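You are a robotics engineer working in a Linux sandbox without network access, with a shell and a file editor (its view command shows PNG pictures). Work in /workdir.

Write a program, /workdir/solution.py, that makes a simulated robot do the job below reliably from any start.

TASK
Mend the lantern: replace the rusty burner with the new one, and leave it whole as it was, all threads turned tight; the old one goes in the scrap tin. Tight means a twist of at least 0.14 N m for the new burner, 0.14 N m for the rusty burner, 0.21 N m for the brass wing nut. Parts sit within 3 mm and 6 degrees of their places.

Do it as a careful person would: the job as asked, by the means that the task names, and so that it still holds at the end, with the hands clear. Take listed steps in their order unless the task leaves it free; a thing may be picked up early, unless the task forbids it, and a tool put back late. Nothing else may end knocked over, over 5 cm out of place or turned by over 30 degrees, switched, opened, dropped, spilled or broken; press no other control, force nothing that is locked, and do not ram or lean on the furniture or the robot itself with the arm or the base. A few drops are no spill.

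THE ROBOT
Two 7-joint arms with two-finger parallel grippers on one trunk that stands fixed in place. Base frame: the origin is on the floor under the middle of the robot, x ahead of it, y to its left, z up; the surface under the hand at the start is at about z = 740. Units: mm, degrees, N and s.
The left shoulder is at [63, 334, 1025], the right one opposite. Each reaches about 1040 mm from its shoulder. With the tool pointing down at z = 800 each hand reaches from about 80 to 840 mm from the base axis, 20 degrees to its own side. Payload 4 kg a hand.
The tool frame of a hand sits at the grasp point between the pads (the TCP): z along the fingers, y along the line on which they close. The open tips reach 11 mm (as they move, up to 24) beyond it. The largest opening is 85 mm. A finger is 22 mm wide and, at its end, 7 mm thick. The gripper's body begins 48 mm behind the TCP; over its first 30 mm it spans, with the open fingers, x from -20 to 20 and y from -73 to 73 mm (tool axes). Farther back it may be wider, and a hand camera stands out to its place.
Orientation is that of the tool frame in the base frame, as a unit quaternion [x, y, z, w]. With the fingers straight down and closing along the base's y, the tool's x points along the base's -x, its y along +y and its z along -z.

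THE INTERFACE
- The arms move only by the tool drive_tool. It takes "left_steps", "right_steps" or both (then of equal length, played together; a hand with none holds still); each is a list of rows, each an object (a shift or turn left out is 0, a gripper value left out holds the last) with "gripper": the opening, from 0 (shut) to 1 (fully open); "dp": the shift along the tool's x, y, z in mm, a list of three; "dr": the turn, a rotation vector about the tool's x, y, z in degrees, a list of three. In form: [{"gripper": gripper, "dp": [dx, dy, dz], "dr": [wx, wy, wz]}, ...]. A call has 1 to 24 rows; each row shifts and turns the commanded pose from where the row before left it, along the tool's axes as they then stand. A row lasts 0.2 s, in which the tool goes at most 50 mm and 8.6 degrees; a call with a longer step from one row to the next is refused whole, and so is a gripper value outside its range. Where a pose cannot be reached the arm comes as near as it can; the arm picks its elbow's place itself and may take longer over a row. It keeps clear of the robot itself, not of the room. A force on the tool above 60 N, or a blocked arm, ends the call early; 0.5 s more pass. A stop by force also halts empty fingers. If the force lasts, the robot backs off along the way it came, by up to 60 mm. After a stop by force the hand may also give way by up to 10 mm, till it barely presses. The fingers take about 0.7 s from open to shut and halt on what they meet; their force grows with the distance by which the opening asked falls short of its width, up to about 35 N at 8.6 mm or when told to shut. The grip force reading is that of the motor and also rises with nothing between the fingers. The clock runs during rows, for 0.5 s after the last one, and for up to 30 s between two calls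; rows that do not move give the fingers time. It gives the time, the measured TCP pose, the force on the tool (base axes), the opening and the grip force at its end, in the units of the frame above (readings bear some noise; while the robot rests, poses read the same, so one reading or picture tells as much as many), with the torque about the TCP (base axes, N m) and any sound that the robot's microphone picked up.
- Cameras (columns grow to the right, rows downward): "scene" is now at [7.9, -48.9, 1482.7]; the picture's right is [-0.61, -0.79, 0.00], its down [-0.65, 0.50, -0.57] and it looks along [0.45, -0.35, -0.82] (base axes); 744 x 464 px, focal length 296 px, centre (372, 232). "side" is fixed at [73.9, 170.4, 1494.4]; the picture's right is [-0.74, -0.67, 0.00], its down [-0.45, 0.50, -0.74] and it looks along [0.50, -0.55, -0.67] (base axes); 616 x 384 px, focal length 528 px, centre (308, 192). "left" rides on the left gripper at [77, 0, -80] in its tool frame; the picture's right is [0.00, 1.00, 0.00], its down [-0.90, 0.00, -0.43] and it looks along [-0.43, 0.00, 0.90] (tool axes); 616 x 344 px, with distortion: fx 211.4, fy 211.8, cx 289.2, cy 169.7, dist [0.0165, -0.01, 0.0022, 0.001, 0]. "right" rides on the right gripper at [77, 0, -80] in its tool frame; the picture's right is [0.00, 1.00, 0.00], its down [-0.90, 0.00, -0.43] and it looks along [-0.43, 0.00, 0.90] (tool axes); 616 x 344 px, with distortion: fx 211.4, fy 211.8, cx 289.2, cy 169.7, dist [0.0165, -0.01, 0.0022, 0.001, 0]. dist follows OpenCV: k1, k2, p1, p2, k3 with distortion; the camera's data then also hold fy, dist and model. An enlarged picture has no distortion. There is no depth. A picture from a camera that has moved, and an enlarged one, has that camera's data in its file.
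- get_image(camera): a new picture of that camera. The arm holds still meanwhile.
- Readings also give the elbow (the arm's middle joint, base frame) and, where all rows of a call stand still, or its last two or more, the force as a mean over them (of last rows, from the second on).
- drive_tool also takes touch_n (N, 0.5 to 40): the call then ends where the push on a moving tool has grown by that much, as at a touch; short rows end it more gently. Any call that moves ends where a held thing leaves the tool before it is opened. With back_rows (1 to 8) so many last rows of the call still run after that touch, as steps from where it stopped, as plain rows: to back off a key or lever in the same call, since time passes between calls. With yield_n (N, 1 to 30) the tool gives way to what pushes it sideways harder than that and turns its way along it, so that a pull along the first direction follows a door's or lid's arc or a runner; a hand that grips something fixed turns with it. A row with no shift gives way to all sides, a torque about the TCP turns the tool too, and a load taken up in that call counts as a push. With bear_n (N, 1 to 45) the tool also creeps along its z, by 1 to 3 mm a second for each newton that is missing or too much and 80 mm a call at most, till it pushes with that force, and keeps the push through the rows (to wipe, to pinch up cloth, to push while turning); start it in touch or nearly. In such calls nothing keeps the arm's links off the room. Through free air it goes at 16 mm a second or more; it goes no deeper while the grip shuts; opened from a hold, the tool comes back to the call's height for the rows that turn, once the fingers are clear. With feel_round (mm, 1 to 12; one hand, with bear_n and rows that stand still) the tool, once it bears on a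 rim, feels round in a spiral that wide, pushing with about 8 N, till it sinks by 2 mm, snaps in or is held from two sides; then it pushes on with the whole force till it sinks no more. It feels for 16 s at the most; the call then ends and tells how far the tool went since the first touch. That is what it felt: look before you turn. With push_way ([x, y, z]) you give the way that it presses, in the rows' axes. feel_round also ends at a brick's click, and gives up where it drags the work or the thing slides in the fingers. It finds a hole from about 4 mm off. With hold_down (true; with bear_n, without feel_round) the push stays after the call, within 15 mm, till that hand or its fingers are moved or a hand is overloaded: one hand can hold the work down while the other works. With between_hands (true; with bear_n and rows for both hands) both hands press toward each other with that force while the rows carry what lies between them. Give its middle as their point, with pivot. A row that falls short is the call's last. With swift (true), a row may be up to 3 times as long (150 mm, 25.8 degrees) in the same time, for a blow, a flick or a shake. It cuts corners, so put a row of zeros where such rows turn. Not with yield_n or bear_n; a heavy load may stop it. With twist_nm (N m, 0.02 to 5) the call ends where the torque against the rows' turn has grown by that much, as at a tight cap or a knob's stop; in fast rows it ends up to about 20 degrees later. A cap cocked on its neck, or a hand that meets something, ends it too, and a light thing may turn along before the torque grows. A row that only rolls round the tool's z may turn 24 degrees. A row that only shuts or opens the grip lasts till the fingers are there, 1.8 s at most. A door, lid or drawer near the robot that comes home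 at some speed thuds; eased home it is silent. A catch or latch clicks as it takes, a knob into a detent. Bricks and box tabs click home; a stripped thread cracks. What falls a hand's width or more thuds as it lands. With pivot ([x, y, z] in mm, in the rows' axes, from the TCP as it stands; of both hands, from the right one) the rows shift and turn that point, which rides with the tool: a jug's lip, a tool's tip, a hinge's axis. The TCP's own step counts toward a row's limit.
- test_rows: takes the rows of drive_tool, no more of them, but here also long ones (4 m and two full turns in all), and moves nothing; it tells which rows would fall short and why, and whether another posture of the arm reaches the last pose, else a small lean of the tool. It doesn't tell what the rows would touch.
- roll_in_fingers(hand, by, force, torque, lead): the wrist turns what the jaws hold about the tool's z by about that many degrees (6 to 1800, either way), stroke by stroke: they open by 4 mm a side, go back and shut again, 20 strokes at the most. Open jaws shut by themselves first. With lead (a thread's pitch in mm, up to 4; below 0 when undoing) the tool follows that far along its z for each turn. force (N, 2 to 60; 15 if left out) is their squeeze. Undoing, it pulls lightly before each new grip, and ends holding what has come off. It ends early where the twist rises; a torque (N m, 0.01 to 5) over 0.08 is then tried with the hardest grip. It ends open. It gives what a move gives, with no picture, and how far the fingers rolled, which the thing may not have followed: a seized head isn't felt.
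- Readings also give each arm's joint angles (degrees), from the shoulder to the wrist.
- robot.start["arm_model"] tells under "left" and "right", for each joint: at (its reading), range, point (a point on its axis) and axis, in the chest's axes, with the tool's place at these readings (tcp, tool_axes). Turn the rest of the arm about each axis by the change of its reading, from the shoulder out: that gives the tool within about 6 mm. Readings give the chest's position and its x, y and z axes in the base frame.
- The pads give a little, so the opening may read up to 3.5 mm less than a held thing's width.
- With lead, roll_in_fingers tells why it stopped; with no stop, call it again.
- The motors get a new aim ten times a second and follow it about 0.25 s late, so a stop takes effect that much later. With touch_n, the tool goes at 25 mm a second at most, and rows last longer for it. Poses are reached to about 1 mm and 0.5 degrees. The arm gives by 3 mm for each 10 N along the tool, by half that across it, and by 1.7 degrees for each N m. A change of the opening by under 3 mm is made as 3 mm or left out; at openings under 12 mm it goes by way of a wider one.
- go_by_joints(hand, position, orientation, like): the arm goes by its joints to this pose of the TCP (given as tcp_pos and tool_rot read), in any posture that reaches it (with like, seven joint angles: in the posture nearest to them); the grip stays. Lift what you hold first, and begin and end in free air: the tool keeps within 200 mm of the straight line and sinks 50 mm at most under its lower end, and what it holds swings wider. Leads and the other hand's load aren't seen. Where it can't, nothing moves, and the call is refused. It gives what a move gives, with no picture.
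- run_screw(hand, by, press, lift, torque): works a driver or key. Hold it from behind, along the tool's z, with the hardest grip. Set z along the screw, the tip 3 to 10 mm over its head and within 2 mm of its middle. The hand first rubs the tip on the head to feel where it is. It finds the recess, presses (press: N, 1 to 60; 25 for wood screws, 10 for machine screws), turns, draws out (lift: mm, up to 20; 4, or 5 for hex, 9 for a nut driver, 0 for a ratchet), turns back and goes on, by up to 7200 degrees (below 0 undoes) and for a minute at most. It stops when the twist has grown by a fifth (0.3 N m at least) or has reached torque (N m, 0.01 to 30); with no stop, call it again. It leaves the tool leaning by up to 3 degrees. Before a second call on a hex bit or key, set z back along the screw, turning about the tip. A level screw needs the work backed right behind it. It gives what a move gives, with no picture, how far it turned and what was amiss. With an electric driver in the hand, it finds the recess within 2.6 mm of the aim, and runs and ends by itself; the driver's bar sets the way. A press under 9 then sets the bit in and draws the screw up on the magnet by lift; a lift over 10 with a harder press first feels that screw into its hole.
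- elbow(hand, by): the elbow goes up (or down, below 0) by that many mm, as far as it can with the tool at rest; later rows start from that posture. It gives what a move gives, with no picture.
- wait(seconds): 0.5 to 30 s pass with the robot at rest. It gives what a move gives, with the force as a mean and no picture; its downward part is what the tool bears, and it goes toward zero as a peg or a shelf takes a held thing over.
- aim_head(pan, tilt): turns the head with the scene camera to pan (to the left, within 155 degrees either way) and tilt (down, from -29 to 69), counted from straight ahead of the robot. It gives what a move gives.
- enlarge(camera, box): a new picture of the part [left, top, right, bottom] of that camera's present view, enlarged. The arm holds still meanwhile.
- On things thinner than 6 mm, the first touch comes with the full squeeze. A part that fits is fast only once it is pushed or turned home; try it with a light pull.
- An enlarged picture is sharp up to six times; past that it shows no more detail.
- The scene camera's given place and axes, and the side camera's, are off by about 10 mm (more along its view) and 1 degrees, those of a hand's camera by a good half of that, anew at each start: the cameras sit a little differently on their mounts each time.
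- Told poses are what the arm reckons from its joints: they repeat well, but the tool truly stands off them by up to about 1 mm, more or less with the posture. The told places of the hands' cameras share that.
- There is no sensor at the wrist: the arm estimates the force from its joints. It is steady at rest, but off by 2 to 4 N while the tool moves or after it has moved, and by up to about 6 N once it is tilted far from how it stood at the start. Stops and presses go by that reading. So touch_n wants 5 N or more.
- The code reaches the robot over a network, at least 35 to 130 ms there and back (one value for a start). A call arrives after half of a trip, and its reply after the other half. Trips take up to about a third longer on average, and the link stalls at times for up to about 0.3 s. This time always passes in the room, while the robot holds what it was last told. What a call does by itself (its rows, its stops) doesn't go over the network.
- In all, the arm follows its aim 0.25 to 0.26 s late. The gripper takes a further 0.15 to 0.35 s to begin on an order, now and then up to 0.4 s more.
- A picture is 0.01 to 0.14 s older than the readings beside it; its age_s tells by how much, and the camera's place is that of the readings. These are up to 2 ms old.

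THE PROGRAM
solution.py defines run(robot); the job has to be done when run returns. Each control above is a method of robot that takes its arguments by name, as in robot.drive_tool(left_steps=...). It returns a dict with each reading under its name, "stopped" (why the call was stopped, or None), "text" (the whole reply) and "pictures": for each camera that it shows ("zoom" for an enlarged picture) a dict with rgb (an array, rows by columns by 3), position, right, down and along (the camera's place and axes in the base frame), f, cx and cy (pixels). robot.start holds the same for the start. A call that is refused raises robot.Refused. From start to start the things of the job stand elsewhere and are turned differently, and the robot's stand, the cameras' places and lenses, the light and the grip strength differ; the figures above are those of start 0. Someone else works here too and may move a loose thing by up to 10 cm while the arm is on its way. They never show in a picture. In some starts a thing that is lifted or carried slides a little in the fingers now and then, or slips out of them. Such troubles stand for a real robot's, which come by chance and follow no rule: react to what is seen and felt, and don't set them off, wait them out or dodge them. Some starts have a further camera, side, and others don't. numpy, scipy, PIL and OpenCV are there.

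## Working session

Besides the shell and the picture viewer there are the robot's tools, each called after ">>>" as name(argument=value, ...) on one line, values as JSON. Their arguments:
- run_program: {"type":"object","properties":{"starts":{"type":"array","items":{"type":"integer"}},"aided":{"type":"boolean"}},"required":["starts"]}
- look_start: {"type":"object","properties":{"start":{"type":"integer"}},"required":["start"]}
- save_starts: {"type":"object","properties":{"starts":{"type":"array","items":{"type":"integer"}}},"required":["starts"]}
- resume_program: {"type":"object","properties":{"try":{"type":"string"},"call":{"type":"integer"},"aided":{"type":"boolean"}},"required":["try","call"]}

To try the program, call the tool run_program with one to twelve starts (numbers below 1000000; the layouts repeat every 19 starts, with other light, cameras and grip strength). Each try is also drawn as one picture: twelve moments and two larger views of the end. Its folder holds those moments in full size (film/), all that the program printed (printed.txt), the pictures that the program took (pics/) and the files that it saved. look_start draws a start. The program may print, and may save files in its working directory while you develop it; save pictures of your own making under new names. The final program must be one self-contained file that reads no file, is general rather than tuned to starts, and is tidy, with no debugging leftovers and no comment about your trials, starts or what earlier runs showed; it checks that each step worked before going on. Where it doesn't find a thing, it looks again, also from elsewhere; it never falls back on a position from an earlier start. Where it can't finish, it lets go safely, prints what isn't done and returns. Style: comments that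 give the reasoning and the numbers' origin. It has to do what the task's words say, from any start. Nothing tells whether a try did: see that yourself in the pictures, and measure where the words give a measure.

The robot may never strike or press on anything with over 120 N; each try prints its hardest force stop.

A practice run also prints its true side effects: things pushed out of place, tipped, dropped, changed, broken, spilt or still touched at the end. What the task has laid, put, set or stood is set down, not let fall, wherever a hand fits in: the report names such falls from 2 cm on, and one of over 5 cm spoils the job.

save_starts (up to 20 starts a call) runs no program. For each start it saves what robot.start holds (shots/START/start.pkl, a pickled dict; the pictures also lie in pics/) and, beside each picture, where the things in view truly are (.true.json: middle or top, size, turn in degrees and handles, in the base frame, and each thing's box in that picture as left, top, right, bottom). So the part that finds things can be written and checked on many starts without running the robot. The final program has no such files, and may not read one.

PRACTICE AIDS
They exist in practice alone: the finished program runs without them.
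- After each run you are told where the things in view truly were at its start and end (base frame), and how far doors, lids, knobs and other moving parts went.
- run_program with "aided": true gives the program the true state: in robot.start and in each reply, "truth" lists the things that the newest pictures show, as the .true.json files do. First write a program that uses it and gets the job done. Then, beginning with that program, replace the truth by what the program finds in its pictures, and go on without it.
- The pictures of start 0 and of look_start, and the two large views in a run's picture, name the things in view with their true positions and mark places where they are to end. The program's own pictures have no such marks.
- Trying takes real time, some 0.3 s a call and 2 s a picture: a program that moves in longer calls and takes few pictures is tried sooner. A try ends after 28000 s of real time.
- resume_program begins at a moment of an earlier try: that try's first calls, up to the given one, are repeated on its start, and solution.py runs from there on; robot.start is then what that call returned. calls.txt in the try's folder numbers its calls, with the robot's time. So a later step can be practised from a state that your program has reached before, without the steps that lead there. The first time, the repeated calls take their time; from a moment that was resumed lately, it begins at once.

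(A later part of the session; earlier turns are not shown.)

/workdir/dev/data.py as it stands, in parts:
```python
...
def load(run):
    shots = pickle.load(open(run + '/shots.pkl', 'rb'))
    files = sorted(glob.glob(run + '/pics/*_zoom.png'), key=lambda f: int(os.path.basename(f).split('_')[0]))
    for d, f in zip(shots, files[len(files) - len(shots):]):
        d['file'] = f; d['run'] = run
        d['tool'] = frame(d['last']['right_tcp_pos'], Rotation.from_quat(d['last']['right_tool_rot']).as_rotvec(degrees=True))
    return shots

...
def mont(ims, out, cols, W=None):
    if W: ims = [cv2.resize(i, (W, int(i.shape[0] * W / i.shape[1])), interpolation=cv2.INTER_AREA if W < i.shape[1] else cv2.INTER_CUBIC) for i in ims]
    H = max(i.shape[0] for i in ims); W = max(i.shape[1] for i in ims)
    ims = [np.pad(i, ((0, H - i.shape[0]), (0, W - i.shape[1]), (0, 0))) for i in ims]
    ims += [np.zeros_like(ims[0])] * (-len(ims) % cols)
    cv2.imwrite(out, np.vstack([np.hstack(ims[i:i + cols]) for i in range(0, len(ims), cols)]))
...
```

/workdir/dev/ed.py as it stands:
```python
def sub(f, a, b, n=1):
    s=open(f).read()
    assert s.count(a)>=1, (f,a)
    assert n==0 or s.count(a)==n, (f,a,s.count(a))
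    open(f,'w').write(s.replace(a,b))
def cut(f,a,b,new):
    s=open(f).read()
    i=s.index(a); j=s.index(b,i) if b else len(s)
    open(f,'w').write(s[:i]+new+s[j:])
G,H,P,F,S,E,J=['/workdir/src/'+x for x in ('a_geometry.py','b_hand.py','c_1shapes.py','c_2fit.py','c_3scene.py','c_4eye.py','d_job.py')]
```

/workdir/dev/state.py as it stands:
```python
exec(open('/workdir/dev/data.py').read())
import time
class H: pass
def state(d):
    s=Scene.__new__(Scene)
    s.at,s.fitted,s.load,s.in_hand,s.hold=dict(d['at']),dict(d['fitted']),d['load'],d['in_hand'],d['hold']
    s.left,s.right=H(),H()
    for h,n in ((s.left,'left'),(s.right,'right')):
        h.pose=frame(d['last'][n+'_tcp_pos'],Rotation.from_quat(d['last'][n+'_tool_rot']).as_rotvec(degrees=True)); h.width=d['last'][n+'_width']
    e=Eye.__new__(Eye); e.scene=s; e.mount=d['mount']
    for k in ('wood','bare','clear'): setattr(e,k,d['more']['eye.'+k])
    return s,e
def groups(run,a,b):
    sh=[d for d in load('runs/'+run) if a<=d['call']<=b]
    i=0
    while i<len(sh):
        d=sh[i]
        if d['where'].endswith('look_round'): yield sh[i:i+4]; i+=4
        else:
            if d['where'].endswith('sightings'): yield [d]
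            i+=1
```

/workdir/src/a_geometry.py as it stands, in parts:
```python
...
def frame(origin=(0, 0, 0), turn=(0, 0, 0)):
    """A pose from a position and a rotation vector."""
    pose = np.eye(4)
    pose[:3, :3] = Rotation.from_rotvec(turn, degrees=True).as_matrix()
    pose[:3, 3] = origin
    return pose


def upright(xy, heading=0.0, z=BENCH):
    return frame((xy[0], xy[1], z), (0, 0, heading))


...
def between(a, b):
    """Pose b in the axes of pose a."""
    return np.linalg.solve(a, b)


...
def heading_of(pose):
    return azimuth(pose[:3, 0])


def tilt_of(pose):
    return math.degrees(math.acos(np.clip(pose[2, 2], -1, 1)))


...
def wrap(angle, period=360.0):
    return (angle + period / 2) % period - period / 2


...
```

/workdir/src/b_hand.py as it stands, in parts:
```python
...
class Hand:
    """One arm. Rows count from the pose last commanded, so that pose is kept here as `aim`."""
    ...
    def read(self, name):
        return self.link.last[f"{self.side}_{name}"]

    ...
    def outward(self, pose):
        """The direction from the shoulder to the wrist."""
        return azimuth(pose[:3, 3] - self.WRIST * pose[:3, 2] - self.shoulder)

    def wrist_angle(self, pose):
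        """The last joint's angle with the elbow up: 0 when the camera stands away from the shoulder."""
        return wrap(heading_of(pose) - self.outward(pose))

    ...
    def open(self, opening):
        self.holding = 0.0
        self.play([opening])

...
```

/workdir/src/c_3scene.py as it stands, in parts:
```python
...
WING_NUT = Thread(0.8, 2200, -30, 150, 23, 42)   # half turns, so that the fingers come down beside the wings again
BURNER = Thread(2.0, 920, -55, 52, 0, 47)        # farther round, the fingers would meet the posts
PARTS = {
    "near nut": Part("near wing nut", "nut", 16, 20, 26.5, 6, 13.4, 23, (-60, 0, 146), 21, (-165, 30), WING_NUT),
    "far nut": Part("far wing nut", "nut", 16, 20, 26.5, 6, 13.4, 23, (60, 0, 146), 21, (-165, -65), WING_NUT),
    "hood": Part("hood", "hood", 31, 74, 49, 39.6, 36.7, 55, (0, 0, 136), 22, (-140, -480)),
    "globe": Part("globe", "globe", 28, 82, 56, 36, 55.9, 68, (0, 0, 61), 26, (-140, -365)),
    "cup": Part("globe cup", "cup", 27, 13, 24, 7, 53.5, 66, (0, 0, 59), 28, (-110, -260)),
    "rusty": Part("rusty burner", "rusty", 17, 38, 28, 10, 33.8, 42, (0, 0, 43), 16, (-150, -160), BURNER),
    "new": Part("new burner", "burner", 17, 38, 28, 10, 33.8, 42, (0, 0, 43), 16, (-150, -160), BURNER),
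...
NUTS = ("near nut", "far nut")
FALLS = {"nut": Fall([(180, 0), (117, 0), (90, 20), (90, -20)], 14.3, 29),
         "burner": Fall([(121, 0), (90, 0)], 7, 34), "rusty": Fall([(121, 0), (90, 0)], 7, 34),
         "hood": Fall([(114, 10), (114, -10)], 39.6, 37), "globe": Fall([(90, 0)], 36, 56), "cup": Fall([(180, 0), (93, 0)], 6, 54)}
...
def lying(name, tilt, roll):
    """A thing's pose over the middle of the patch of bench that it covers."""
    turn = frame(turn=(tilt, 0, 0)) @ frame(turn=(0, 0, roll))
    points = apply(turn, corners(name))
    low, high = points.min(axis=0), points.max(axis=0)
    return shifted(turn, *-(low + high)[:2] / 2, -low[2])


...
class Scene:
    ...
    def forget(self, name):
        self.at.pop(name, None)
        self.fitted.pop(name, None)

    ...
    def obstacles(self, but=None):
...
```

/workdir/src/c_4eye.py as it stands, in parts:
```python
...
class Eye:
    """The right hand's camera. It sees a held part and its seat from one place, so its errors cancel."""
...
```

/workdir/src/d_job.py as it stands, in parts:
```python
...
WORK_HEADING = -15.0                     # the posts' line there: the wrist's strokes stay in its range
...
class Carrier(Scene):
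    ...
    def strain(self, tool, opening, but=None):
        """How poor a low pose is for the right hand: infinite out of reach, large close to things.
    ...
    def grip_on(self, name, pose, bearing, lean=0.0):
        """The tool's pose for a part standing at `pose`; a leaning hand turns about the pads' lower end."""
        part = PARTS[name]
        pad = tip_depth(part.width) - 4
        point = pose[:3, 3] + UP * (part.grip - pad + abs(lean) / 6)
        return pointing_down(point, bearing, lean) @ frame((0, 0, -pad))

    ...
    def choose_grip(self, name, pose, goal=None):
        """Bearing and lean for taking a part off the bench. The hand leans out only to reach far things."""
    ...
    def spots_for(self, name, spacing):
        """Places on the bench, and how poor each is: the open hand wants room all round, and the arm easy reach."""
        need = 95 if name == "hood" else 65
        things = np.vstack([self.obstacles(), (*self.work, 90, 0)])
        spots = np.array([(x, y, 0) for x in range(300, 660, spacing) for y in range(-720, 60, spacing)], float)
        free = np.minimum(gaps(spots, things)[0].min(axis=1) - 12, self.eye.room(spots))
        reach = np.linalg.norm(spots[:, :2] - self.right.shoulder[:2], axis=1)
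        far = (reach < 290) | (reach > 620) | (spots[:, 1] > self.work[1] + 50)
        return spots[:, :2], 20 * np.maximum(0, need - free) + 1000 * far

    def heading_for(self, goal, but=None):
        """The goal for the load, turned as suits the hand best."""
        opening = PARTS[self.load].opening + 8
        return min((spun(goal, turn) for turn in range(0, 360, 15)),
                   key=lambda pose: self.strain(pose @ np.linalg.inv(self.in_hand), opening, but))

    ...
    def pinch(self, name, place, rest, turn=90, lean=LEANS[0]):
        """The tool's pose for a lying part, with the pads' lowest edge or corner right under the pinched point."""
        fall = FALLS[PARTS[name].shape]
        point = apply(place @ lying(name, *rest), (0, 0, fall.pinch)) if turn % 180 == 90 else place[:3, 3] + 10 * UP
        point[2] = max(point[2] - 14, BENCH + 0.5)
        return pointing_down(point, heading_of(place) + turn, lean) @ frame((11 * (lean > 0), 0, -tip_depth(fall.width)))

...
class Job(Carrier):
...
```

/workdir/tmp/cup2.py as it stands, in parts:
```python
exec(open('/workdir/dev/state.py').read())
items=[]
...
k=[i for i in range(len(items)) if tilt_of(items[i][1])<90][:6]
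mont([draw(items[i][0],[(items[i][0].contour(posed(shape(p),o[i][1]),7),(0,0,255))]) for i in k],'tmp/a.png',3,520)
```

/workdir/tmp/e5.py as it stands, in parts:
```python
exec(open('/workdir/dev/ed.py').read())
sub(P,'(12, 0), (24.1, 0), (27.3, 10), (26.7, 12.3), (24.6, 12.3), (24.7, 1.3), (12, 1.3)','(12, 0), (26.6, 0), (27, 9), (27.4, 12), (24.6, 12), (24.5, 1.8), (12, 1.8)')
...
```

```bash
cd /workdir && cat >> dev/state.py <<'E'
def job_at(d):
    s=Job.__new__(Job)
    s.at,s.fitted,s.load,s.in_hand,s.hold=dict(d['at']),dict(d['fitted']),d['load'],d['in_hand'],d['hold']
    class L: pass
    link=L(); link.last=d['last']; link.robot=L(); link.robot.start={}
    s.left,s.right=Hand(link,'left'),Hand(link,'right')
    s.right.shoulder=np.array([63,-334,1025.]); s.left.shoulder=np.array([63,334,1025.])
    e=Eye.__new__(Eye); e.scene=s; e.mount=d['mount']; e.hand=s.right
    for k in ('wood','bare','clear'): setattr(e,k,d['more']['eye.'+k])
    s.eye=e; s.work=d['more']['work']; s.home=d['more']['home']; s.engaged=d['more']['engaged']
    return s
def layouts(where='take_off'):
    import re
    out={}
    for r in sorted(glob.glob('runs/04[189]_*')+glob.glob('runs/05*'),reverse=True):
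        k=int(r.split('start')[1])%19
        if k in out or not os.path.exists(r+'/shots.pkl'): continue
        for d in pickle.load(open(r+'/shots.pkl','rb')):
            if where in d['where'] and d['hold'] is not None and 'eye.bare' in d['more']:
                out[k]=d; break
    return dict(sorted(out.items()))
E
cat > tmp/park.py <<'E'
exec(open('/workdir/dev/state.py').read())
import dataclasses
if not os.path.exists('tmp/layouts.pkl'): pickle.dump(layouts(),open('tmp/layouts.pkl','wb'))
LAY=pickle.load(open('tmp/layouts.pkl','rb'))
ims=[]
for k,d in LAY.items():
    s=job_at(d); s.forget('new'); row=[]
    for name in ['new',*NUTS,'hood','globe','cup']:
        s.forget(name); s.load=name; s.in_hand=frame((0,0,PARTS[name].grip),(180,0,0))
        spots,costs=s.spots_for(name,10)
        i=np.argmin(costs+np.linalg.norm(spots-s.work-PARTS[name].spot,axis=1))
        g=s.heading_for(upright(spots[i],WORK_HEADING)); t=g@np.linalg.inv(s.in_hand)
        row.append('%s %d,%d c%.0f s%.0f o%.0f b%.0f'%(name[:4],*spots[i],costs[i],s.strain(t,PARTS[name].opening+8),s.right.outward(t),heading_of(t)))
        s.at[name]=g; s.load=None
    pk=[]
    for name in ['new','cup','globe','hood',*NUTS]:
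        b=s.choose_grip(name,s.at[name]); pk.append('%.0f/%.0f'%(wrap(b[0]),s.strain(s.grip_on(name,s.at[name],*b),PARTS[name].opening+8,name)))
    print(k,s.work,'|'.join(row),'  pick',' '.join(pk))
    im=np.uint8(np.clip(s.eye.clear,0,120)+60)[...,None].repeat(3,2)
    for x,y,r,z in s.obstacles(): cv2.circle(im,(int((y+900)/3),int((x-100)/3)),int(r/3),(0,0,255),1)
    ims.append(im[:260,40:380][::-1,::-1].copy())
mont(ims,'tmp/a.png',5)
E
python - <<'E'
exec(open('dev/ed.py').read())
sub(S,'(-165, 30), WING_NUT','(-170, 85), WING_NUT')
sub(S,'(-165, -65), WING_NUT','(-170, -10), WING_NUT')
sub(S,'22, (-140, -480))','22, (-130, -345))')
sub(S,'26, (-140, -365))','26, (-160, -215))')
sub(S,'28, (-110, -260))','28, (-175, -110))')
sub(S,'16, (-150, -160), BURNER','16, (-80, -150), BURNER',2)
sub(J,'(spots[:, 1] > self.work[1] + 50)','(spots[:, 1] > self.work[1] + 95)')
E
python tmp/park.py
```

```text
0 [ 540. -140.] new 460,-290 c0 s0 o6 b-15|near 370,-60 c0 s8 o42 b-60|far  370,-160 c0 s0 o30 b-15|hood 410,-480 c0 s0 o-23 b-15|glob 380,-360 c0 s0 o-5 b-15|cup 350,-260 c12 s2 o14 b-30   pick -15/0 -30/2 -15/0 -15/0 -60/8 -15/0
1 [ 540. -140.] new 460,-290 c0 s0 o6 b-15|near 370,-60 c0 s8 o42 b-60|far  370,-160 c0 s0 o30 b-15|hood 410,-490 c0 s0 o-24 b-15|glob 380,-360 c0 s0 o-5 b-15|cup 350,-260 c12 s2 o14 b-30   pick -15/0 -30/2 -15/0 -15/0 -60/8 -15/0
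2 [ 540. -140.] new 460,-290 c0 s0 o6 b-15|near 370,-60 c0 s8 o42 b-60|far  370,-160 c0 s0 o30 b-15|hood 410,-490 c0 s0 o-24 b-15|glob 380,-360 c0 s0 o-5 b-15|cup 350,-260 c12 s2 o14 b-30   pick -15/0 -30/2 -15/0 -15/0 -60/8 -15/0
3 [ 540. -140.] new 460,-290 c0 s0 o6 b-15|near 370,-60 c0 s8 o42 b-60|far  370,-160 c0 s0 o30 b-15|hood 410,-490 c0 s0 o-24 b-15|glob 380,-360 c0 s0 o-5 b-15|cup 350,-260 c12 s2 o14 b-30   pick -15/0 -30/2 -15/0 -15/0 -60/8 -15/0
4 [ 540. -110.] new 420,-240 c0 s0 o15 b-15|near 370,-30 c0 s8 o45 b-60|far  370,-130 c0 s0 o34 b-15|hood 410,-460 c0 s0 o-20 b-15|glob 380,-330 c0 s0 o1 b-15|cup 330,-220 c36 s0 o23 b-15   pick 15/5 -15/0 -15/0 -15/0 -60/8 -15/0
5 [ 540. -140.] new 460,-290 c0 s0 o6 b-15|near 370,-60 c0 s8 o42 b-60|far  370,-160 c0 s0 o30 b-15|hood 410,-490 c0 s0 o-24 b-15|glob 380,-360 c0 s0 o-5 b-15|cup 350,-260 c12 s2 o14 b-30   pick -15/0 -30/2 -15/0 -15/0 -60/8 -15/0
6 [ 540. -140.] new 460,-290 c0 s0 o6 b-15|near 370,-60 c0 s8 o42 b-60|far  370,-160 c0 s0 o30 b-15|hood 410,-490 c0 s0 o-24 b-15|glob 380,-360 c0 s0 o-5 b-15|cup 350,-260 c12 s2 o14 b-30   pick -15/0 -30/2 -15/0 -15/0 -60/8 -15/0
7 [ 540. -140.] new 460,-290 c0 s0 o6 b-15|near 370,-60 c0 s8 o42 b-60|far  370,-160 c0 s0 o30 b-15|hood 410,-490 c0 s0 o-24 b-15|glob 380,-360 c0 s0 o-5 b-15|cup 350,-260 c12 s2 o14 b-30   pick -15/0 -30/2 -15/0 -15/0 -60/8 -15/0
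8 [ 540. -140.] new 460,-290 c0 s0 o6 b-15|near 370,-60 c0 s8 o42 b-60|far  370,-160 c0 s0 o30 b-15|hood 410,-490 c0 s0 o-24 b-15|glob 380,-360 c0 s0 o-5 b-15|cup 350,-260 c12 s2 o14 b-30   pick -15/0 -30/2 -15/0 -15/0 -60/8 -15/0
9 [ 540. -140.] new 460,-290 c0 s0 o6 b-15|near 370,-60 c0 s8 o42 b-60|far  370,-160 c0 s0 o30 b-15|hood 410,-490 c0 s0 o-24 b-15|glob 380,-360 c0 s0 o-5 b-15|cup 350,-260 c12 s2 o14 b-30   pick -15/0 -30/2 -15/0 -15/0 -60/8 -15/0
10 [ 540. -140.] new 460,-290 c0 s0 o6 b-15|near 370,-60 c0 s8 o42 b-60|far  370,-160 c0 s0 o30 b-15|hood 410,-490 c0 s0 o-24 b-15|glob 380,-360 c0 s0 o-5 b-15|cup 350,-260 c12 s2 o14 b-30   pick -15/0 -30/2 -15/0 -15/0 -60/8 -15/0
11 [ 530. -130.] new 450,-280 c0 s0 o8 b-15|near 360,-50 c0 s8 o44 b-60|far  360,-150 c0 s0 o32 b-15|hood 400,-480 c0 s0 o-23 b-15|glob 370,-350 c0 s0 o-3 b-15|cup 340,-240 c16 s0 o19 b-15   pick -15/0 -15/0 -15/0 -15/0 -60/8 -15/0
12 [ 540. -140.] new 460,-290 c0 s0 o6 b-15|near 370,-60 c0 s8 o42 b-60|far  370,-160 c0 s0 o30 b-15|hood 410,-490 c0 s0 o-24 b-15|glob 380,-360 c0 s0 o-5 b-15|cup 350,-260 c12 s2 o14 b-30   pick -15/0 -30/2 -15/0 -15/0 -60/8 -15/0
13 [ 520. -110.] new 440,-260 c0 s0 o11 b-15|near 350,-30 c0 s8 o47 b-60|far  350,-130 c0 s0 o35 b-15|hood 390,-460 c0 s0 o-21 b-15|glob 360,-330 c0 s0 o1 b-15|cup 330,-220 c16 s0 o23 b-15   pick -15/0 -15/0 -15/0 -15/0 -60/8 -15/0
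14 [ 540. -140.] new 460,-290 c0 s0 o6 b-15|near 370,-60 c0 s8 o42 b-60|far  370,-160 c0 s0 o30 b-15|hood 410,-490 c0 s0 o-24 b-15|glob 380,-360 c0 s0 o-5 b-15|cup 350,-260 c12 s2 o14 b-30   pick -15/0 -30/2 -15/0 -15/0 -60/8 -15/0
15 [ 540. -140.] new 460,-290 c0 s0 o6 b-15|near 370,-60 c0 s8 o42 b-60|far  370,-160 c0 s0 o30 b-15|hood 410,-490 c0 s0 o-24 b-15|glob 380,-360 c0 s0 o-5 b-15|cup 350,-260 c12 s2 o14 b-30   pick -15/0 -30/2 -15/0 -15/0 -60/8 -15/0
16 [ 540. -140.] new 460,-290 c0 s0 o6 b-15|near 370,-60 c0 s8 o42 b-60|far  370,-160 c0 s0 o30 b-15|hood 410,-490 c0 s0 o-24 b-15|glob 380,-360 c0 s0 o-5 b-15|cup 350,-260 c12 s2 o14 b-30   pick -15/0 -30/2 -15/0 -15/0 -60/8 -15/0
17 [ 540. -140.] new 460,-290 c0 s0 o6 b-15|near 370,-60 c0 s8 o42 b-60|far  370,-160 c0 s0 o30 b-15|hood 410,-490 c0 s0 o-24 b-15|glob 380,-360 c0 s0 o-5 b-15|cup 350,-260 c12 s2 o14 b-30   pick -15/0 -30/2 -15/0 -15/0 -60/8 -15/0
18 [ 540. -140.] new 460,-290 c0 s0 o6 b-15|near 370,-60 c0 s8 o42 b-60|far  370,-160 c0 s0 o30 b-15|hood 410,-490 c0 s0 o-24 b-15|glob 380,-360 c0 s0 o-5 b-15|cup 350,-260 c12 s2 o14 b-30   pick -15/0 -30/2 -15/0 -15/0 -60/8 -15/0
```

View /workdir/tmp/a.png

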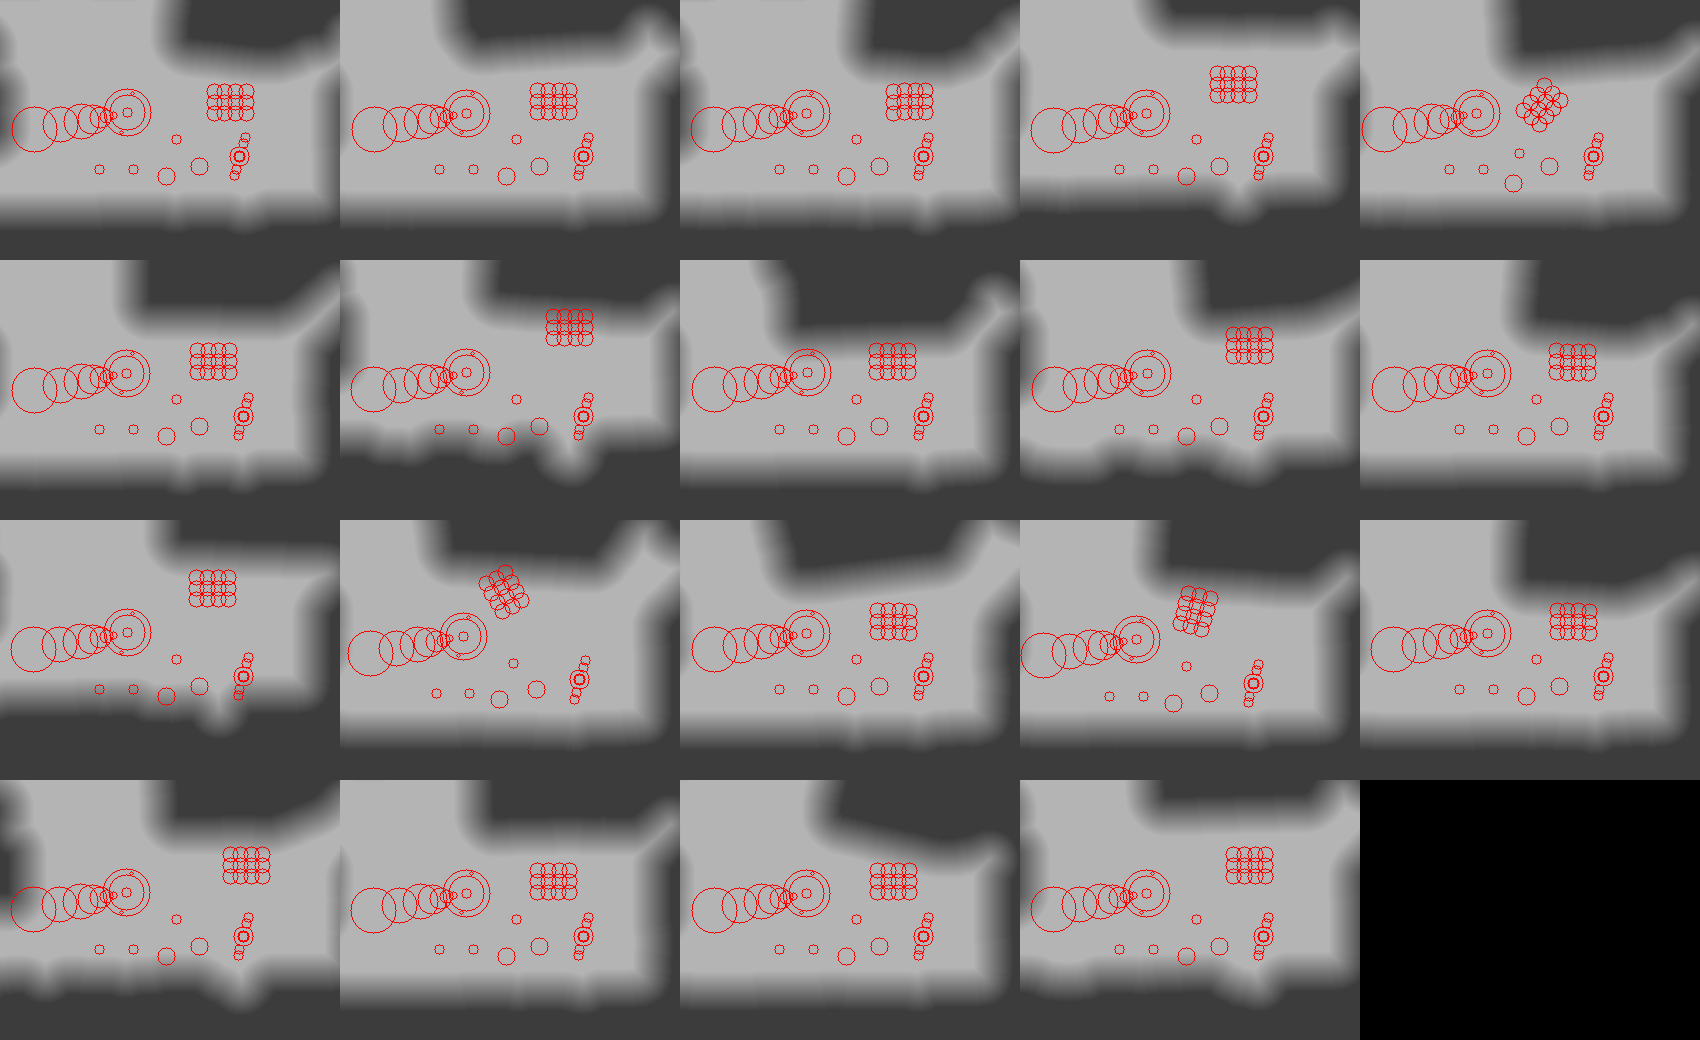

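```bash
cd /workdir && cat runs/054_start66/printed.txt | head -20; grep -n "turn_over" runs/054_start66/log.txt | grep -v "^[0-9]*:   #\|PIC\|lift_elbow" | sed 's/^[0-9]*://; s/ F\[[^]]*\] Tz[^ ]*//; s/|tank.*//; s/L-*[0-9]* //' | cut -c1-150 | tail -50
```

```text
DROP 146 far nut park/set_down/travel/_drop 554 -210 921
! 146 the part slipped out of the fingers
! 194 the far wing nut has rolled on
DROP 267 hood park/set_down/travel/_drop 509 -251 866
! 267 the part slipped out of the fingers
DROP 343 hood park/set_down/_drop 400 -620 795
! 343 the part slipped out of the fingers
DROP 567 near nut refit/put_on/travel/_drop 485 -129 942
! 567 the part slipped out of the fingers
DROP 584 near nut refit/put_on/travel/_drop 484 -129 953
! 584 the part slipped out of the fingers
DROP 655 far nut refit/put_on/travel/_drop 549 -217 900
! 655 the part slipped out of the fingers
! 733 the right hand does not get to its place
! 744 the right hand does not get to its place
! 755 the right hand does not get to its place
! 766 the right hand does not get to its place
! 778 the right hand does not get to its place
Stopped: the right hand does not get to its place. Not done: fit the far wing nut; put the lantern back.
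209 t493 tend/turn_over/travel R3 [587.5 -621.5 813.0] b-24 w45.3 J-21,-7,-32,23 e-560,1313 |nut 600 -628 746 y61 t117 
211 t496 tend/turn_over/travel R2 [585.3 -618.3 813.6] b-29 w45.3 J-11,-4,-56,10 e-532,1287 |nut 600 -628 746 y61 t117 
214 t500 search/tend/turn_over R13 [586.1 -620.5 761.8] b-29 w45.3 J-10,-2,-63,10 e-553,1234 |nut 600 -628 746 y61 t117 
215 t501 tend/turn_over/shut R1 [585.6 -620.2 762.7] b-29 w30.9 J-10,-2,-63,10 e-553,1234 |nut 600 -628 746 y61 t112 
216 t503 search/tend/turn_over R6 [585.7 -620.0 787.4] b-29 w30.9 J-10,-2,-60,10 e-543,1261 |nut 600 -627 771 y61 t112 
217 t505 tend/turn_over/travel R3 [555.1 -602.2 788.3] b-29 w30.9 J-6,-15,-14,17 e-489,1337 |nut 563 -606 767 y63 t88 
219 t508 tend/turn_over/travel R3 [524.5 -584.4 787.8] b-29 w30.9 J8,-11,29,9 e-448,1338 |nut 524 -584 764 y65 t63 
221 t510 tend/turn_over/travel R3 [495.1 -567.4 788.5] b-30 w30.9 J7,-6,64,3 e-474,1290 |nut 486 -562 767 y66 t40 
223 t512 tend/turn_over/travel R3 [464.4 -549.3 793.5] b-30 w30.9 J6,-5,96,3 e-505,1202 |nut 449 -541 778 y66 t16 
225 t517 tend/turn_over/lay_down R17 [464.0 -549.3 766.6] b-30 w30.9 J6,-6,94,3 e-509,1186 |nut 448 -540 751 y66 t15 
283 t608 tend/turn_over/travel R11 [494.7 -316.8 849.2] b70 w53.1 J-10,8,44,61 e-357,1384 |hood 494 -314 759 y164 t111 
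285 t613 search/tend/turn_over R21 [494.1 -315.9 789.5] b71 w53.1 J-9,10,35,60 e-355,1357 |hood 494 -314 759 y164 t111 
286 t614 tend/turn_over/shut R1 [494.1 -316.0 790.5] b71 w29.1 J-9,10,35,60 e-355,1357 |hood 495 -313 758 y166 t114 
287 t617 search/tend/turn_over R9 [494.1 -315.3 830.2] b71 w29.1 J-11,9,41,61 e-358,1376 |hood 495 -312 798 y166 t115 
288 t622 tend/turn_over/travel R13 [564.6 -537.2 857.7] b-1 w29.1 J8,-6,57,26 e-423,1338 |hood 568 -537 825 y95 t115 
289 t623 tend/turn_over/travel R4 [593.3 -625.9 832.1] b-30 w29.1 J15,-12,64,7 e-461,1282 |hood 596 -628 800 y65 t115 
290 t628 tend/turn_over/lay_down R24 [592.9 -625.9 791.0] b-30 w29.1 J14,-13,59,8 e-467,1265 |hood 595 -628 758 y66 t115 
297 t639 tend/turn_over/travel R3 [608.7 -632.3 864.7] b-5 w53.1 J5,-10,52,32 e-477,1321 |hood 599 -629 759 y65 t110 
299 t642 tend/turn_over/travel R3 [600.7 -629.1 864.8] b-13 w53.1 J-2,-20,22,36 e-481,1358 |hood 599 -629 759 y65 t110 
301 t644 tend/turn_over/travel R3 [593.4 -624.9 864.7] b-22 w53.1 J-24,-24,-12,39 e-531,1355 |hood 599 -629 759 y65 t110 
303 t647 tend/turn_over/travel R3 [586.3 -620.1 864.8] b-30 w53.1 J-10,-7,-48,10 e-499,1335 |hood 599 -629 759 y65 t110 
305 t648 tend/turn_over/travel R1 [586.7 -620.6 846.8] b-29 w53.1 J-10,-6,-51,9 e-508,1320 |hood 599 -629 759 y65 t110 
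308 t654 search/tend/turn_over R21 [586.5 -621.7 764.6] b-27 w53.1 J-8,-1,-62,9 e-548,1239 |hood 599 -629 759 y65 t110 
309 t656 tend/turn_over/shut R1 [585.9 -622.4 764.5] b-28 w37.2 J-8,-1,-62,9 e-548,1240 |hood 599 -629 759 y65 t110 
310 t658 search/tend/turn_over R9 [585.7 -622.3 805.5] b-27 w37.2 J-9,-2,-56,9 e-532,1281 |hood 599 -629 800 y65 t110 
311 t660 tend/turn_over/travel R3 [558.7 -609.2 805.9] b-29 w37.2 J-5,-12,-10,14 e-482,1348 |hood 569 -615 794 y60 t86 
313 t662 tend/turn_over/travel R3 [531.7 -595.8 805.8] b-29 w37.2 J7,-9,33,8 e-451,1342 |hood 537 -599 790 y57 t62 
315 t665 tend/turn_over/travel R3 [505.6 -582.9 805.8] b-29 w37.2 J9,-7,69,5 e-476,1285 |hood 505 -583 789 y53 t38 
317 t667 tend/turn_over/travel R3 [483.6 -571.9 821.8] b-29 w37.2 J9,-6,99,4 e-503,1212 |hood 478 -569 806 y52 t18 
319 t668 tend/turn_over/travel R1 [478.5 -569.0 838.0] b-29 w37.2 J9,-6,106,4 e-506,1201 |hood 472 -566 823 y52 t14 
321 t675 tend/turn_over/lay_down R24 [479.3 -569.4 797.0] b-30 w37.2 J9,-6,102,4 e-511,1179 |hood 473 -566 782 y52 t14 
671 t1312 tend/turn_over/travel R11 [560.0 -231.0 815.5] b-69 w45.3 J3,-2,47,-78 e-273,1339 |nut 559 -235 746 y-159 t117 
673 t1316 search/tend/turn_over R13 [557.7 -230.8 762.9] b-69 w45.3 J3,-3,40,-78 e-267,1314 |nut 559 -235 746 y-159 t117 
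674 t1318 tend/turn_over/shut R1 [558.0 -230.7 764.2] b-69 w30.9 J3,-3,40,-78 e-267,1314 |nut 559 -235 746 y-160 t115 
675 t1320 search/tend/turn_over R6 [558.3 -231.0 789.2] b-69 w30.9 J3,-3,43,-78 e-269,1328 |nut 559 -235 772 y-160 t115 
676 t1325 tend/turn_over/travel R14 [583.2 -503.4 819.3] b-42 w30.9 J-5,4,52,-27 e-445,1319 |nut 586 -506 802 y-132 t115 
677 t1327 tend/turn_over/travel R6 [595.2 -627.8 789.4] b-30 w30.9 J-9,9,58,-6 e-525,1264 |nut 599 -630 772 y-120 t115 
678 t1331 tend/turn_over/lay_down R17 [595.2 -627.1 764.2] b-30 w30.9 J-9,9,55,-6 e-529,1252 |nut 599 -629 747 y-120 t115 
685 t1350 tend/turn_over/travel R3 [594.1 -629.2 813.7] b-8 w45.3 J-18,11,34,16 e-544,1313 |nut 598 -629 746 y-120 t117 
687 t1352 tend/turn_over/travel R3 [589.7 -626.2 813.6] b-17 w45.3 J-14,-6,3,25 e-530,1335 |nut 598 -629 746 y-120 t117 
689 t1358 tend/turn_over/travel R3 [586.3 -623.0 813.8] b-25 w45.3 J38,-144,44,136 e-370,1294 |nut 598 -629 746 y-120 t117 
691 t1360 tend/turn_over/travel R2 [583.2 -619.8 813.8] b-31 w45.3 J27,-172,57,154 e-386,1273 |nut 598 -629 746 y-120 t117 
694 t1365 search/tend/turn_over R13 [584.8 -619.7 762.0] b-32 w45.3 J35,-174,63,143 e-345,1195 |nut 598 -629 746 y-120 t117 
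695 t1367 tend/turn_over/shut R1 [584.8 -620.4 762.5] b-32 w30.9 J35,-174,63,143 e-344,1194 |nut 598 -629 747 y-120 t115 
696 t1368 search/tend/turn_over R6 [584.8 -619.6 788.0] b-32 w30.9 J37,-171,61,142 e-335,1219 |nut 598 -628 772 y-120 t114 
697 t1371 tend/turn_over/travel R3 [562.5 -610.4 788.0] b-31 w30.9 J29,-130,21,119 e-381,1319 |nut 570 -615 767 y-121 t90 
699 t1375 tend/turn_over/travel R3 [539.5 -599.0 788.0] b-31 w30.9 J-13,-161,-32,163 e-514,1326 |nut 539 -599 765 y-122 t66 
701 t1377 tend/turn_over/travel R3 [516.9 -589.3 787.3] b-30 w30.9 J-16,-166,-69,170 e-548,1263 |nut 509 -584 766 y-123 t43 
703 t1379 tend/turn_over/travel R3 [494.9 -577.9 792.4] b-30 w30.9 J-18,-167,-105,173 e-565,1153 |nut 480 -569 777 y-123 t19 
705 t1384 tend/turn_over/lay_down R17 [494.8 -578.8 767.0] b-30 w30.9 J-38,-150,-106,165 e-600,1116 |nut 480 -570 751 y-123 t19 
```

```bash
cd /workdir && cat runs/054_start72/printed.txt | head -20; grep -n "turn_over\|at_rest" runs/054_start72/log.txt | grep -v "PIC\|lift_elbow\|r0\.[0-3]" | sed 's/^[0-9]*://; s/ F\[[^]]*\] Tz[^ ]*//; s/|tank.*//; s/L-*[0-9]* //' | cut -c1-150 | tail -32
```

```text
DROP 145 far nut park/set_down/travel/_drop 547 -216 880
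! 145 the part slipped out of the fingers
! 296 the far wing nut can't be stood up
Stopped: the far wing nut can't be stood up. Not done: take the far wing nut off; take the hood off; take the globe off; take the globe cup off; put the rusty burner in the scrap tin; fit the new burner; fit the globe cup; fit the globe; fit the hood; fit the near wing nut; fit the far wing nut; put the lantern back.
   # fit sightings/at_rest far nut r0.45 at [630.6 -330.3 740.0] d[0.4 -2.7 0.0 | 0.0 -0.0 -80.2] err 1.6 0.7 h9.8 (t180 z740)
238 t563 tend/turn_over/travel R18 [630.6 -331.2 815.2] b-140 w45.2 J37,-33,61,-117 e-227,1281 |nut 629 -331 750 y90 t180 
   # fit tend/turn_over far nut r0.46 at [630.4 -330.8 740.0] d[-0.5 0.3 -0.0 | 0.0 -0.0 -4.5] err 1.4 0.2 h5.2 (t180 z740)
240 t567 search/tend/turn_over R13 [630.0 -331.0 763.1] b-145 w45.2 J36,-37,55,-119 e-223,1254 |nut 629 -331 750 y90 t180 
241 t568 tend/turn_over/shut R1 [630.2 -330.5 764.6] b-145 w13.2 J36,-37,55,-119 e-223,1255 |nut 624 -335 750 y54 t178 
242 t570 search/tend/turn_over R6 [629.9 -331.3 788.8] b-145 w13.2 J37,-35,58,-120 e-223,1267 |nut 624 -336 774 y54 t178 
243 t577 tend/turn_over/travel R22 [630.4 -330.5 790.7] b30 w13.2 J-7,7,52,25 e-356,1292 |nut 635 -328 776 y-132 t178 
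244 t580 tend/turn_over/lay_down R16 [630.0 -330.3 764.3] b30 w13.2 J-6,7,49,25 e-356,1279 |nut 635 -327 750 y-132 t178 
   # fit sightings/at_rest far nut r0.64 at [635.7 -326.4 740.0] d[-1.7 -0.6 0.0 | 0.0 0.0 -131.4] err 0.7 0.6 h0.6 (t180 z740)
251 t597 tend/turn_over/travel R17 [636.0 -327.1 815.5] b139 w45.2 J-34,31,60,117 e-433,1277 |nut 635 -327 750 y-132 t180 
   # fit tend/turn_over far nut r0.44 at [634.6 -326.3 740.0] d[-0.7 0.8 -0.0 | 0.0 0.0 -0.5] err -0.4 0.7 h0.2 (t180 z740)
253 t600 search/tend/turn_over R13 [634.0 -325.8 762.9] b138 w45.2 J-32,33,55,115 e-432,1252 |nut 635 -327 750 y-132 t180 
254 t602 tend/turn_over/shut R1 [634.3 -326.0 763.6] b138 w30.4 J-32,33,55,115 e-432,1252 |nut 634 -327 750 y-132 t180 
255 t604 search/tend/turn_over R6 [634.2 -326.8 790.0] b138 w30.4 J-33,32,58,116 e-433,1266 |nut 635 -328 776 y-132 t180 
256 t609 tend/turn_over/travel R17 [630.7 -330.4 789.6] b-0 w30.4 J2,-2,51,1 e-331,1294 |nut 629 -331 776 y90 t180 
257 t613 tend/turn_over/lay_down R16 [630.5 -329.8 763.7] b-0 w30.4 J2,-2,48,1 e-331,1281 |nut 629 -330 750 y90 t180 
   # fit sightings/at_rest far nut r0.44 at [630.3 -329.8 740.0] d[0.7 -3.2 0.0 | 0.0 -0.0 -80.0] err 1.3 0.2 h10.0 (t180 z740)
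276 t652 tend/turn_over/travel R18 [630.1 -329.8 815.9] b-140 w45.2 J32,-28,59,-120 e-242,1289 |nut 629 -330 750 y90 t180 
   # fit tend/turn_over far nut r0.42 at [630.1 -330.2 740.0] d[-0.4 0.3 -0.0 | 0.0 0.0 -0.1] err 1.1 -0.2 h9.9 (t180 z740)
278 t656 search/tend/turn_over R13 [628.9 -329.9 763.3] b-140 w45.2 J30,-31,53,-118 e-241,1264 |nut 629 -330 750 y90 t180 
279 t657 tend/turn_over/shut R1 [629.9 -329.7 764.7] b-140 w13.2 J30,-31,53,-118 e-241,1265 |nut 632 -327 750 y58 t179 
280 t659 search/tend/turn_over R6 [629.8 -329.3 789.9] b-140 w13.2 J31,-29,56,-119 e-241,1277 |nut 632 -327 775 y58 t179 
281 t666 tend/turn_over/travel R21 [629.9 -330.2 790.5] b30 w13.2 J-12,11,53,22 e-372,1290 |nut 626 -333 776 y-132 t179 
282 t670 tend/turn_over/lay_down R16 [630.1 -330.9 764.5] b30 w13.2 J-11,12,50,22 e-372,1277 |nut 626 -333 750 y-132 t179 
   # fit sightings/at_rest far nut r0.64 at [626.8 -332.9 740.0] d[-1.8 -0.1 0.0 | 0.0 -0.0 48.6] err 0.8 0.1 h0.6 (t180 z740)
289 t684 tend/turn_over/travel R6 [627.6 -332.9 815.8] b-42 w45.2 J7,-6,55,-37 e-317,1307 |nut 626 -333 750 y-132 t180 
   # fit tend/turn_over far nut r0.48 at [627.0 -333.2 740.0] d[0.1 0.3 0.0 | 0.0 0.0 -0.4] err 1.0 -0.2 h0.2 (t180 z740)
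291 t688 search/tend/turn_over R13 [626.7 -332.9 763.3] b-42 w45.2 J7,-7,49,-36 e-316,1281 |nut 626 -333 750 y-132 t180 
292 t689 tend/turn_over/shut R1 [627.0 -333.0 763.9] b-42 w30.4 J7,-7,48,-36 e-316,1283 |nut 626 -333 750 y-132 t180 
293 t691 search/tend/turn_over R6 [627.0 -332.8 789.5] b-42 w30.4 J7,-7,51,-37 e-316,1296 |nut 626 -333 776 y-132 t180 
294 t694 tend/turn_over/travel R6 [629.9 -330.4 789.3] b-1 w30.4 J-4,4,51,-3 e-347,1294 |nut 629 -331 775 y-90 t180 
295 t698 tend/turn_over/lay_down R16 [630.2 -329.6 764.0] b-0 w30.4 J-3,4,48,-3 e-347,1281 |nut 629 -330 750 y-90 t180 
```

```bash
cd /workdir && python - <<'E'
exec(open('dev/ed.py').read())
sub(S,'22, (-130, -345))','22, (-130, -360))')
sub(S,'26, (-160, -215))','26, (-160, -230))')
sub(S,'28, (-175, -110))','28, (-170, -120))')
E
cat > tmp/right.py <<'E'
exec(open('/workdir/dev/state.py').read())
LAY=pickle.load(open('tmp/layouts.pkl','rb'))
def best(s,name,rest):
    hand,part=s.right,PARTS[name]
    opening=FALLS[part.shape].width+16
    def effort(tool): return s.strain(tool, opening) + abs(hand.wrist_angle(tool)) * (180 - tilt_of(tool)) / 25
    place=upright((0,0)); nxt=between(place,s.pinch(name,place,rest))
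    in_hand=between(s.pinch(name,place,rest),place@lying(name,*rest))
    held=lying(name,max(0,rest[0]-96),rest[1])@np.linalg.inv(in_hand)
    spots,costs=s.spots_for(name,30)
    goals=[(upright(spot,h),c) for spot,c in zip(spots,costs) if c<costs.min()+500 for h in range(0,360,15)]
    a=min(((c+effort(g@nxt),*g[:2,3],heading_of(g@nxt)) for g,c in goals))
    b=min(((c+effort(g@held),*g[:2,3],heading_of(g@held)) for g,c in goals))
    return '%s pinch %.0f at %.0f,%.0f b%.0f; down %.0f at %.0f,%.0f b%.0f'%(name,*a,*b)
for k,d in LAY.items():
    if k in (1,2,5,7,9,12,14,16,17): continue
    s=job_at(d); s.forget('new'); out=[]
    for name in ['new',*NUTS,'hood','globe','cup']:
        s.forget(name); s.load=name; s.in_hand=frame((0,0,PARTS[name].grip),(180,0,0))
        if name=='far nut':
            h=s.hold; s.hold=None; out.append(best(s,name,(117,0))); s.hold=h
        spots,costs=s.spots_for(name,10)
        i=np.argmin(costs+np.linalg.norm(spots-s.work-PARTS[name].spot,axis=1))
        s.at[name]=s.heading_for(upright(spots[i],WORK_HEADING)); s.load=None
    s.hold=None; s.forget('rusty'); out.append(best(s,'rusty',(90,0)))
    s.forget('new'); out.append(best(s,'new',(90,0)))
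    print(k,' | '.join(out))
E
time python tmp/right.py
```

```text
0 far nut pinch 41 at 540,-690 b-45; down 3 at 420,-540 b-30 | rusty pinch 11 at 600,-630 b-30; down 9 at 510,-600 b-30 | new pinch 11 at 600,-630 b-30; down 7 at 480,-300 b-0
3 far nut pinch 7 at 600,-630 b-30; down 0 at 390,-420 b-15 | rusty pinch 7 at 600,-630 b-30; down 9 at 510,-600 b-30 | new pinch 7 at 600,-630 b-30; down 9 at 510,-600 b-30
4 far nut pinch 1 at 600,-480 b-15; down 0 at 390,-420 b-15 | rusty pinch 7 at 600,-630 b-30; down 5 at 510,-570 b-30 | new pinch 7 at 600,-630 b-30; down 5 at 510,-570 b-30
6 far nut pinch 7 at 600,-630 b-30; down 0 at 390,-420 b-15 | rusty pinch 7 at 600,-630 b-30; down 9 at 510,-600 b-30 | new pinch 7 at 600,-630 b-30; down 3 at 510,-330 b-0
8 far nut pinch 7 at 600,-630 b-30; down 0 at 390,-420 b-15 | rusty pinch 7 at 600,-630 b-30; down 9 at 510,-600 b-30 | new pinch 7 at 600,-630 b-30; down 3 at 480,-330 b-0
10 far nut pinch 7 at 600,-630 b-30; down 0 at 390,-420 b-15 | rusty pinch 7 at 600,-630 b-30; down 9 at 510,-600 b-30 | new pinch 7 at 600,-630 b-30; down 7 at 480,-300 b-0
11 far nut pinch 1 at 600,-480 b-15; down 0 at 390,-420 b-15 | rusty pinch 1 at 600,-480 b-15; down 1 at 540,-450 b-15 | new pinch 1 at 600,-480 b-15; down 1 at 540,-450 b-15
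13 far nut pinch 1 at 600,-480 b-15; down 0 at 390,-420 b-15 | rusty pinch 2 at 630,-480 b-15; down 5 at 510,-570 b-30 | new pinch 2 at 630,-480 b-15; down 5 at 510,-570 b-30
15 far nut pinch 4 at 630,-330 b-0; down 0 at 390,-420 b-15 | rusty pinch 4 at 630,-330 b-0; down 5 at 570,-330 b-0 | new pinch 4 at 630,-330 b-0; down 3 at 510,-330 b-0
18 far nut pinch 7 at 600,-630 b-30; down 0 at 390,-420 b-15 | rusty pinch 7 at 600,-630 b-30; down 8 at 600,-300 b-0 | new pinch 7 at 600,-630 b-30; down 3 at 510,-330 b-0
real	0m32.403s
user	0m32.493s
sys	0m0.076s
```

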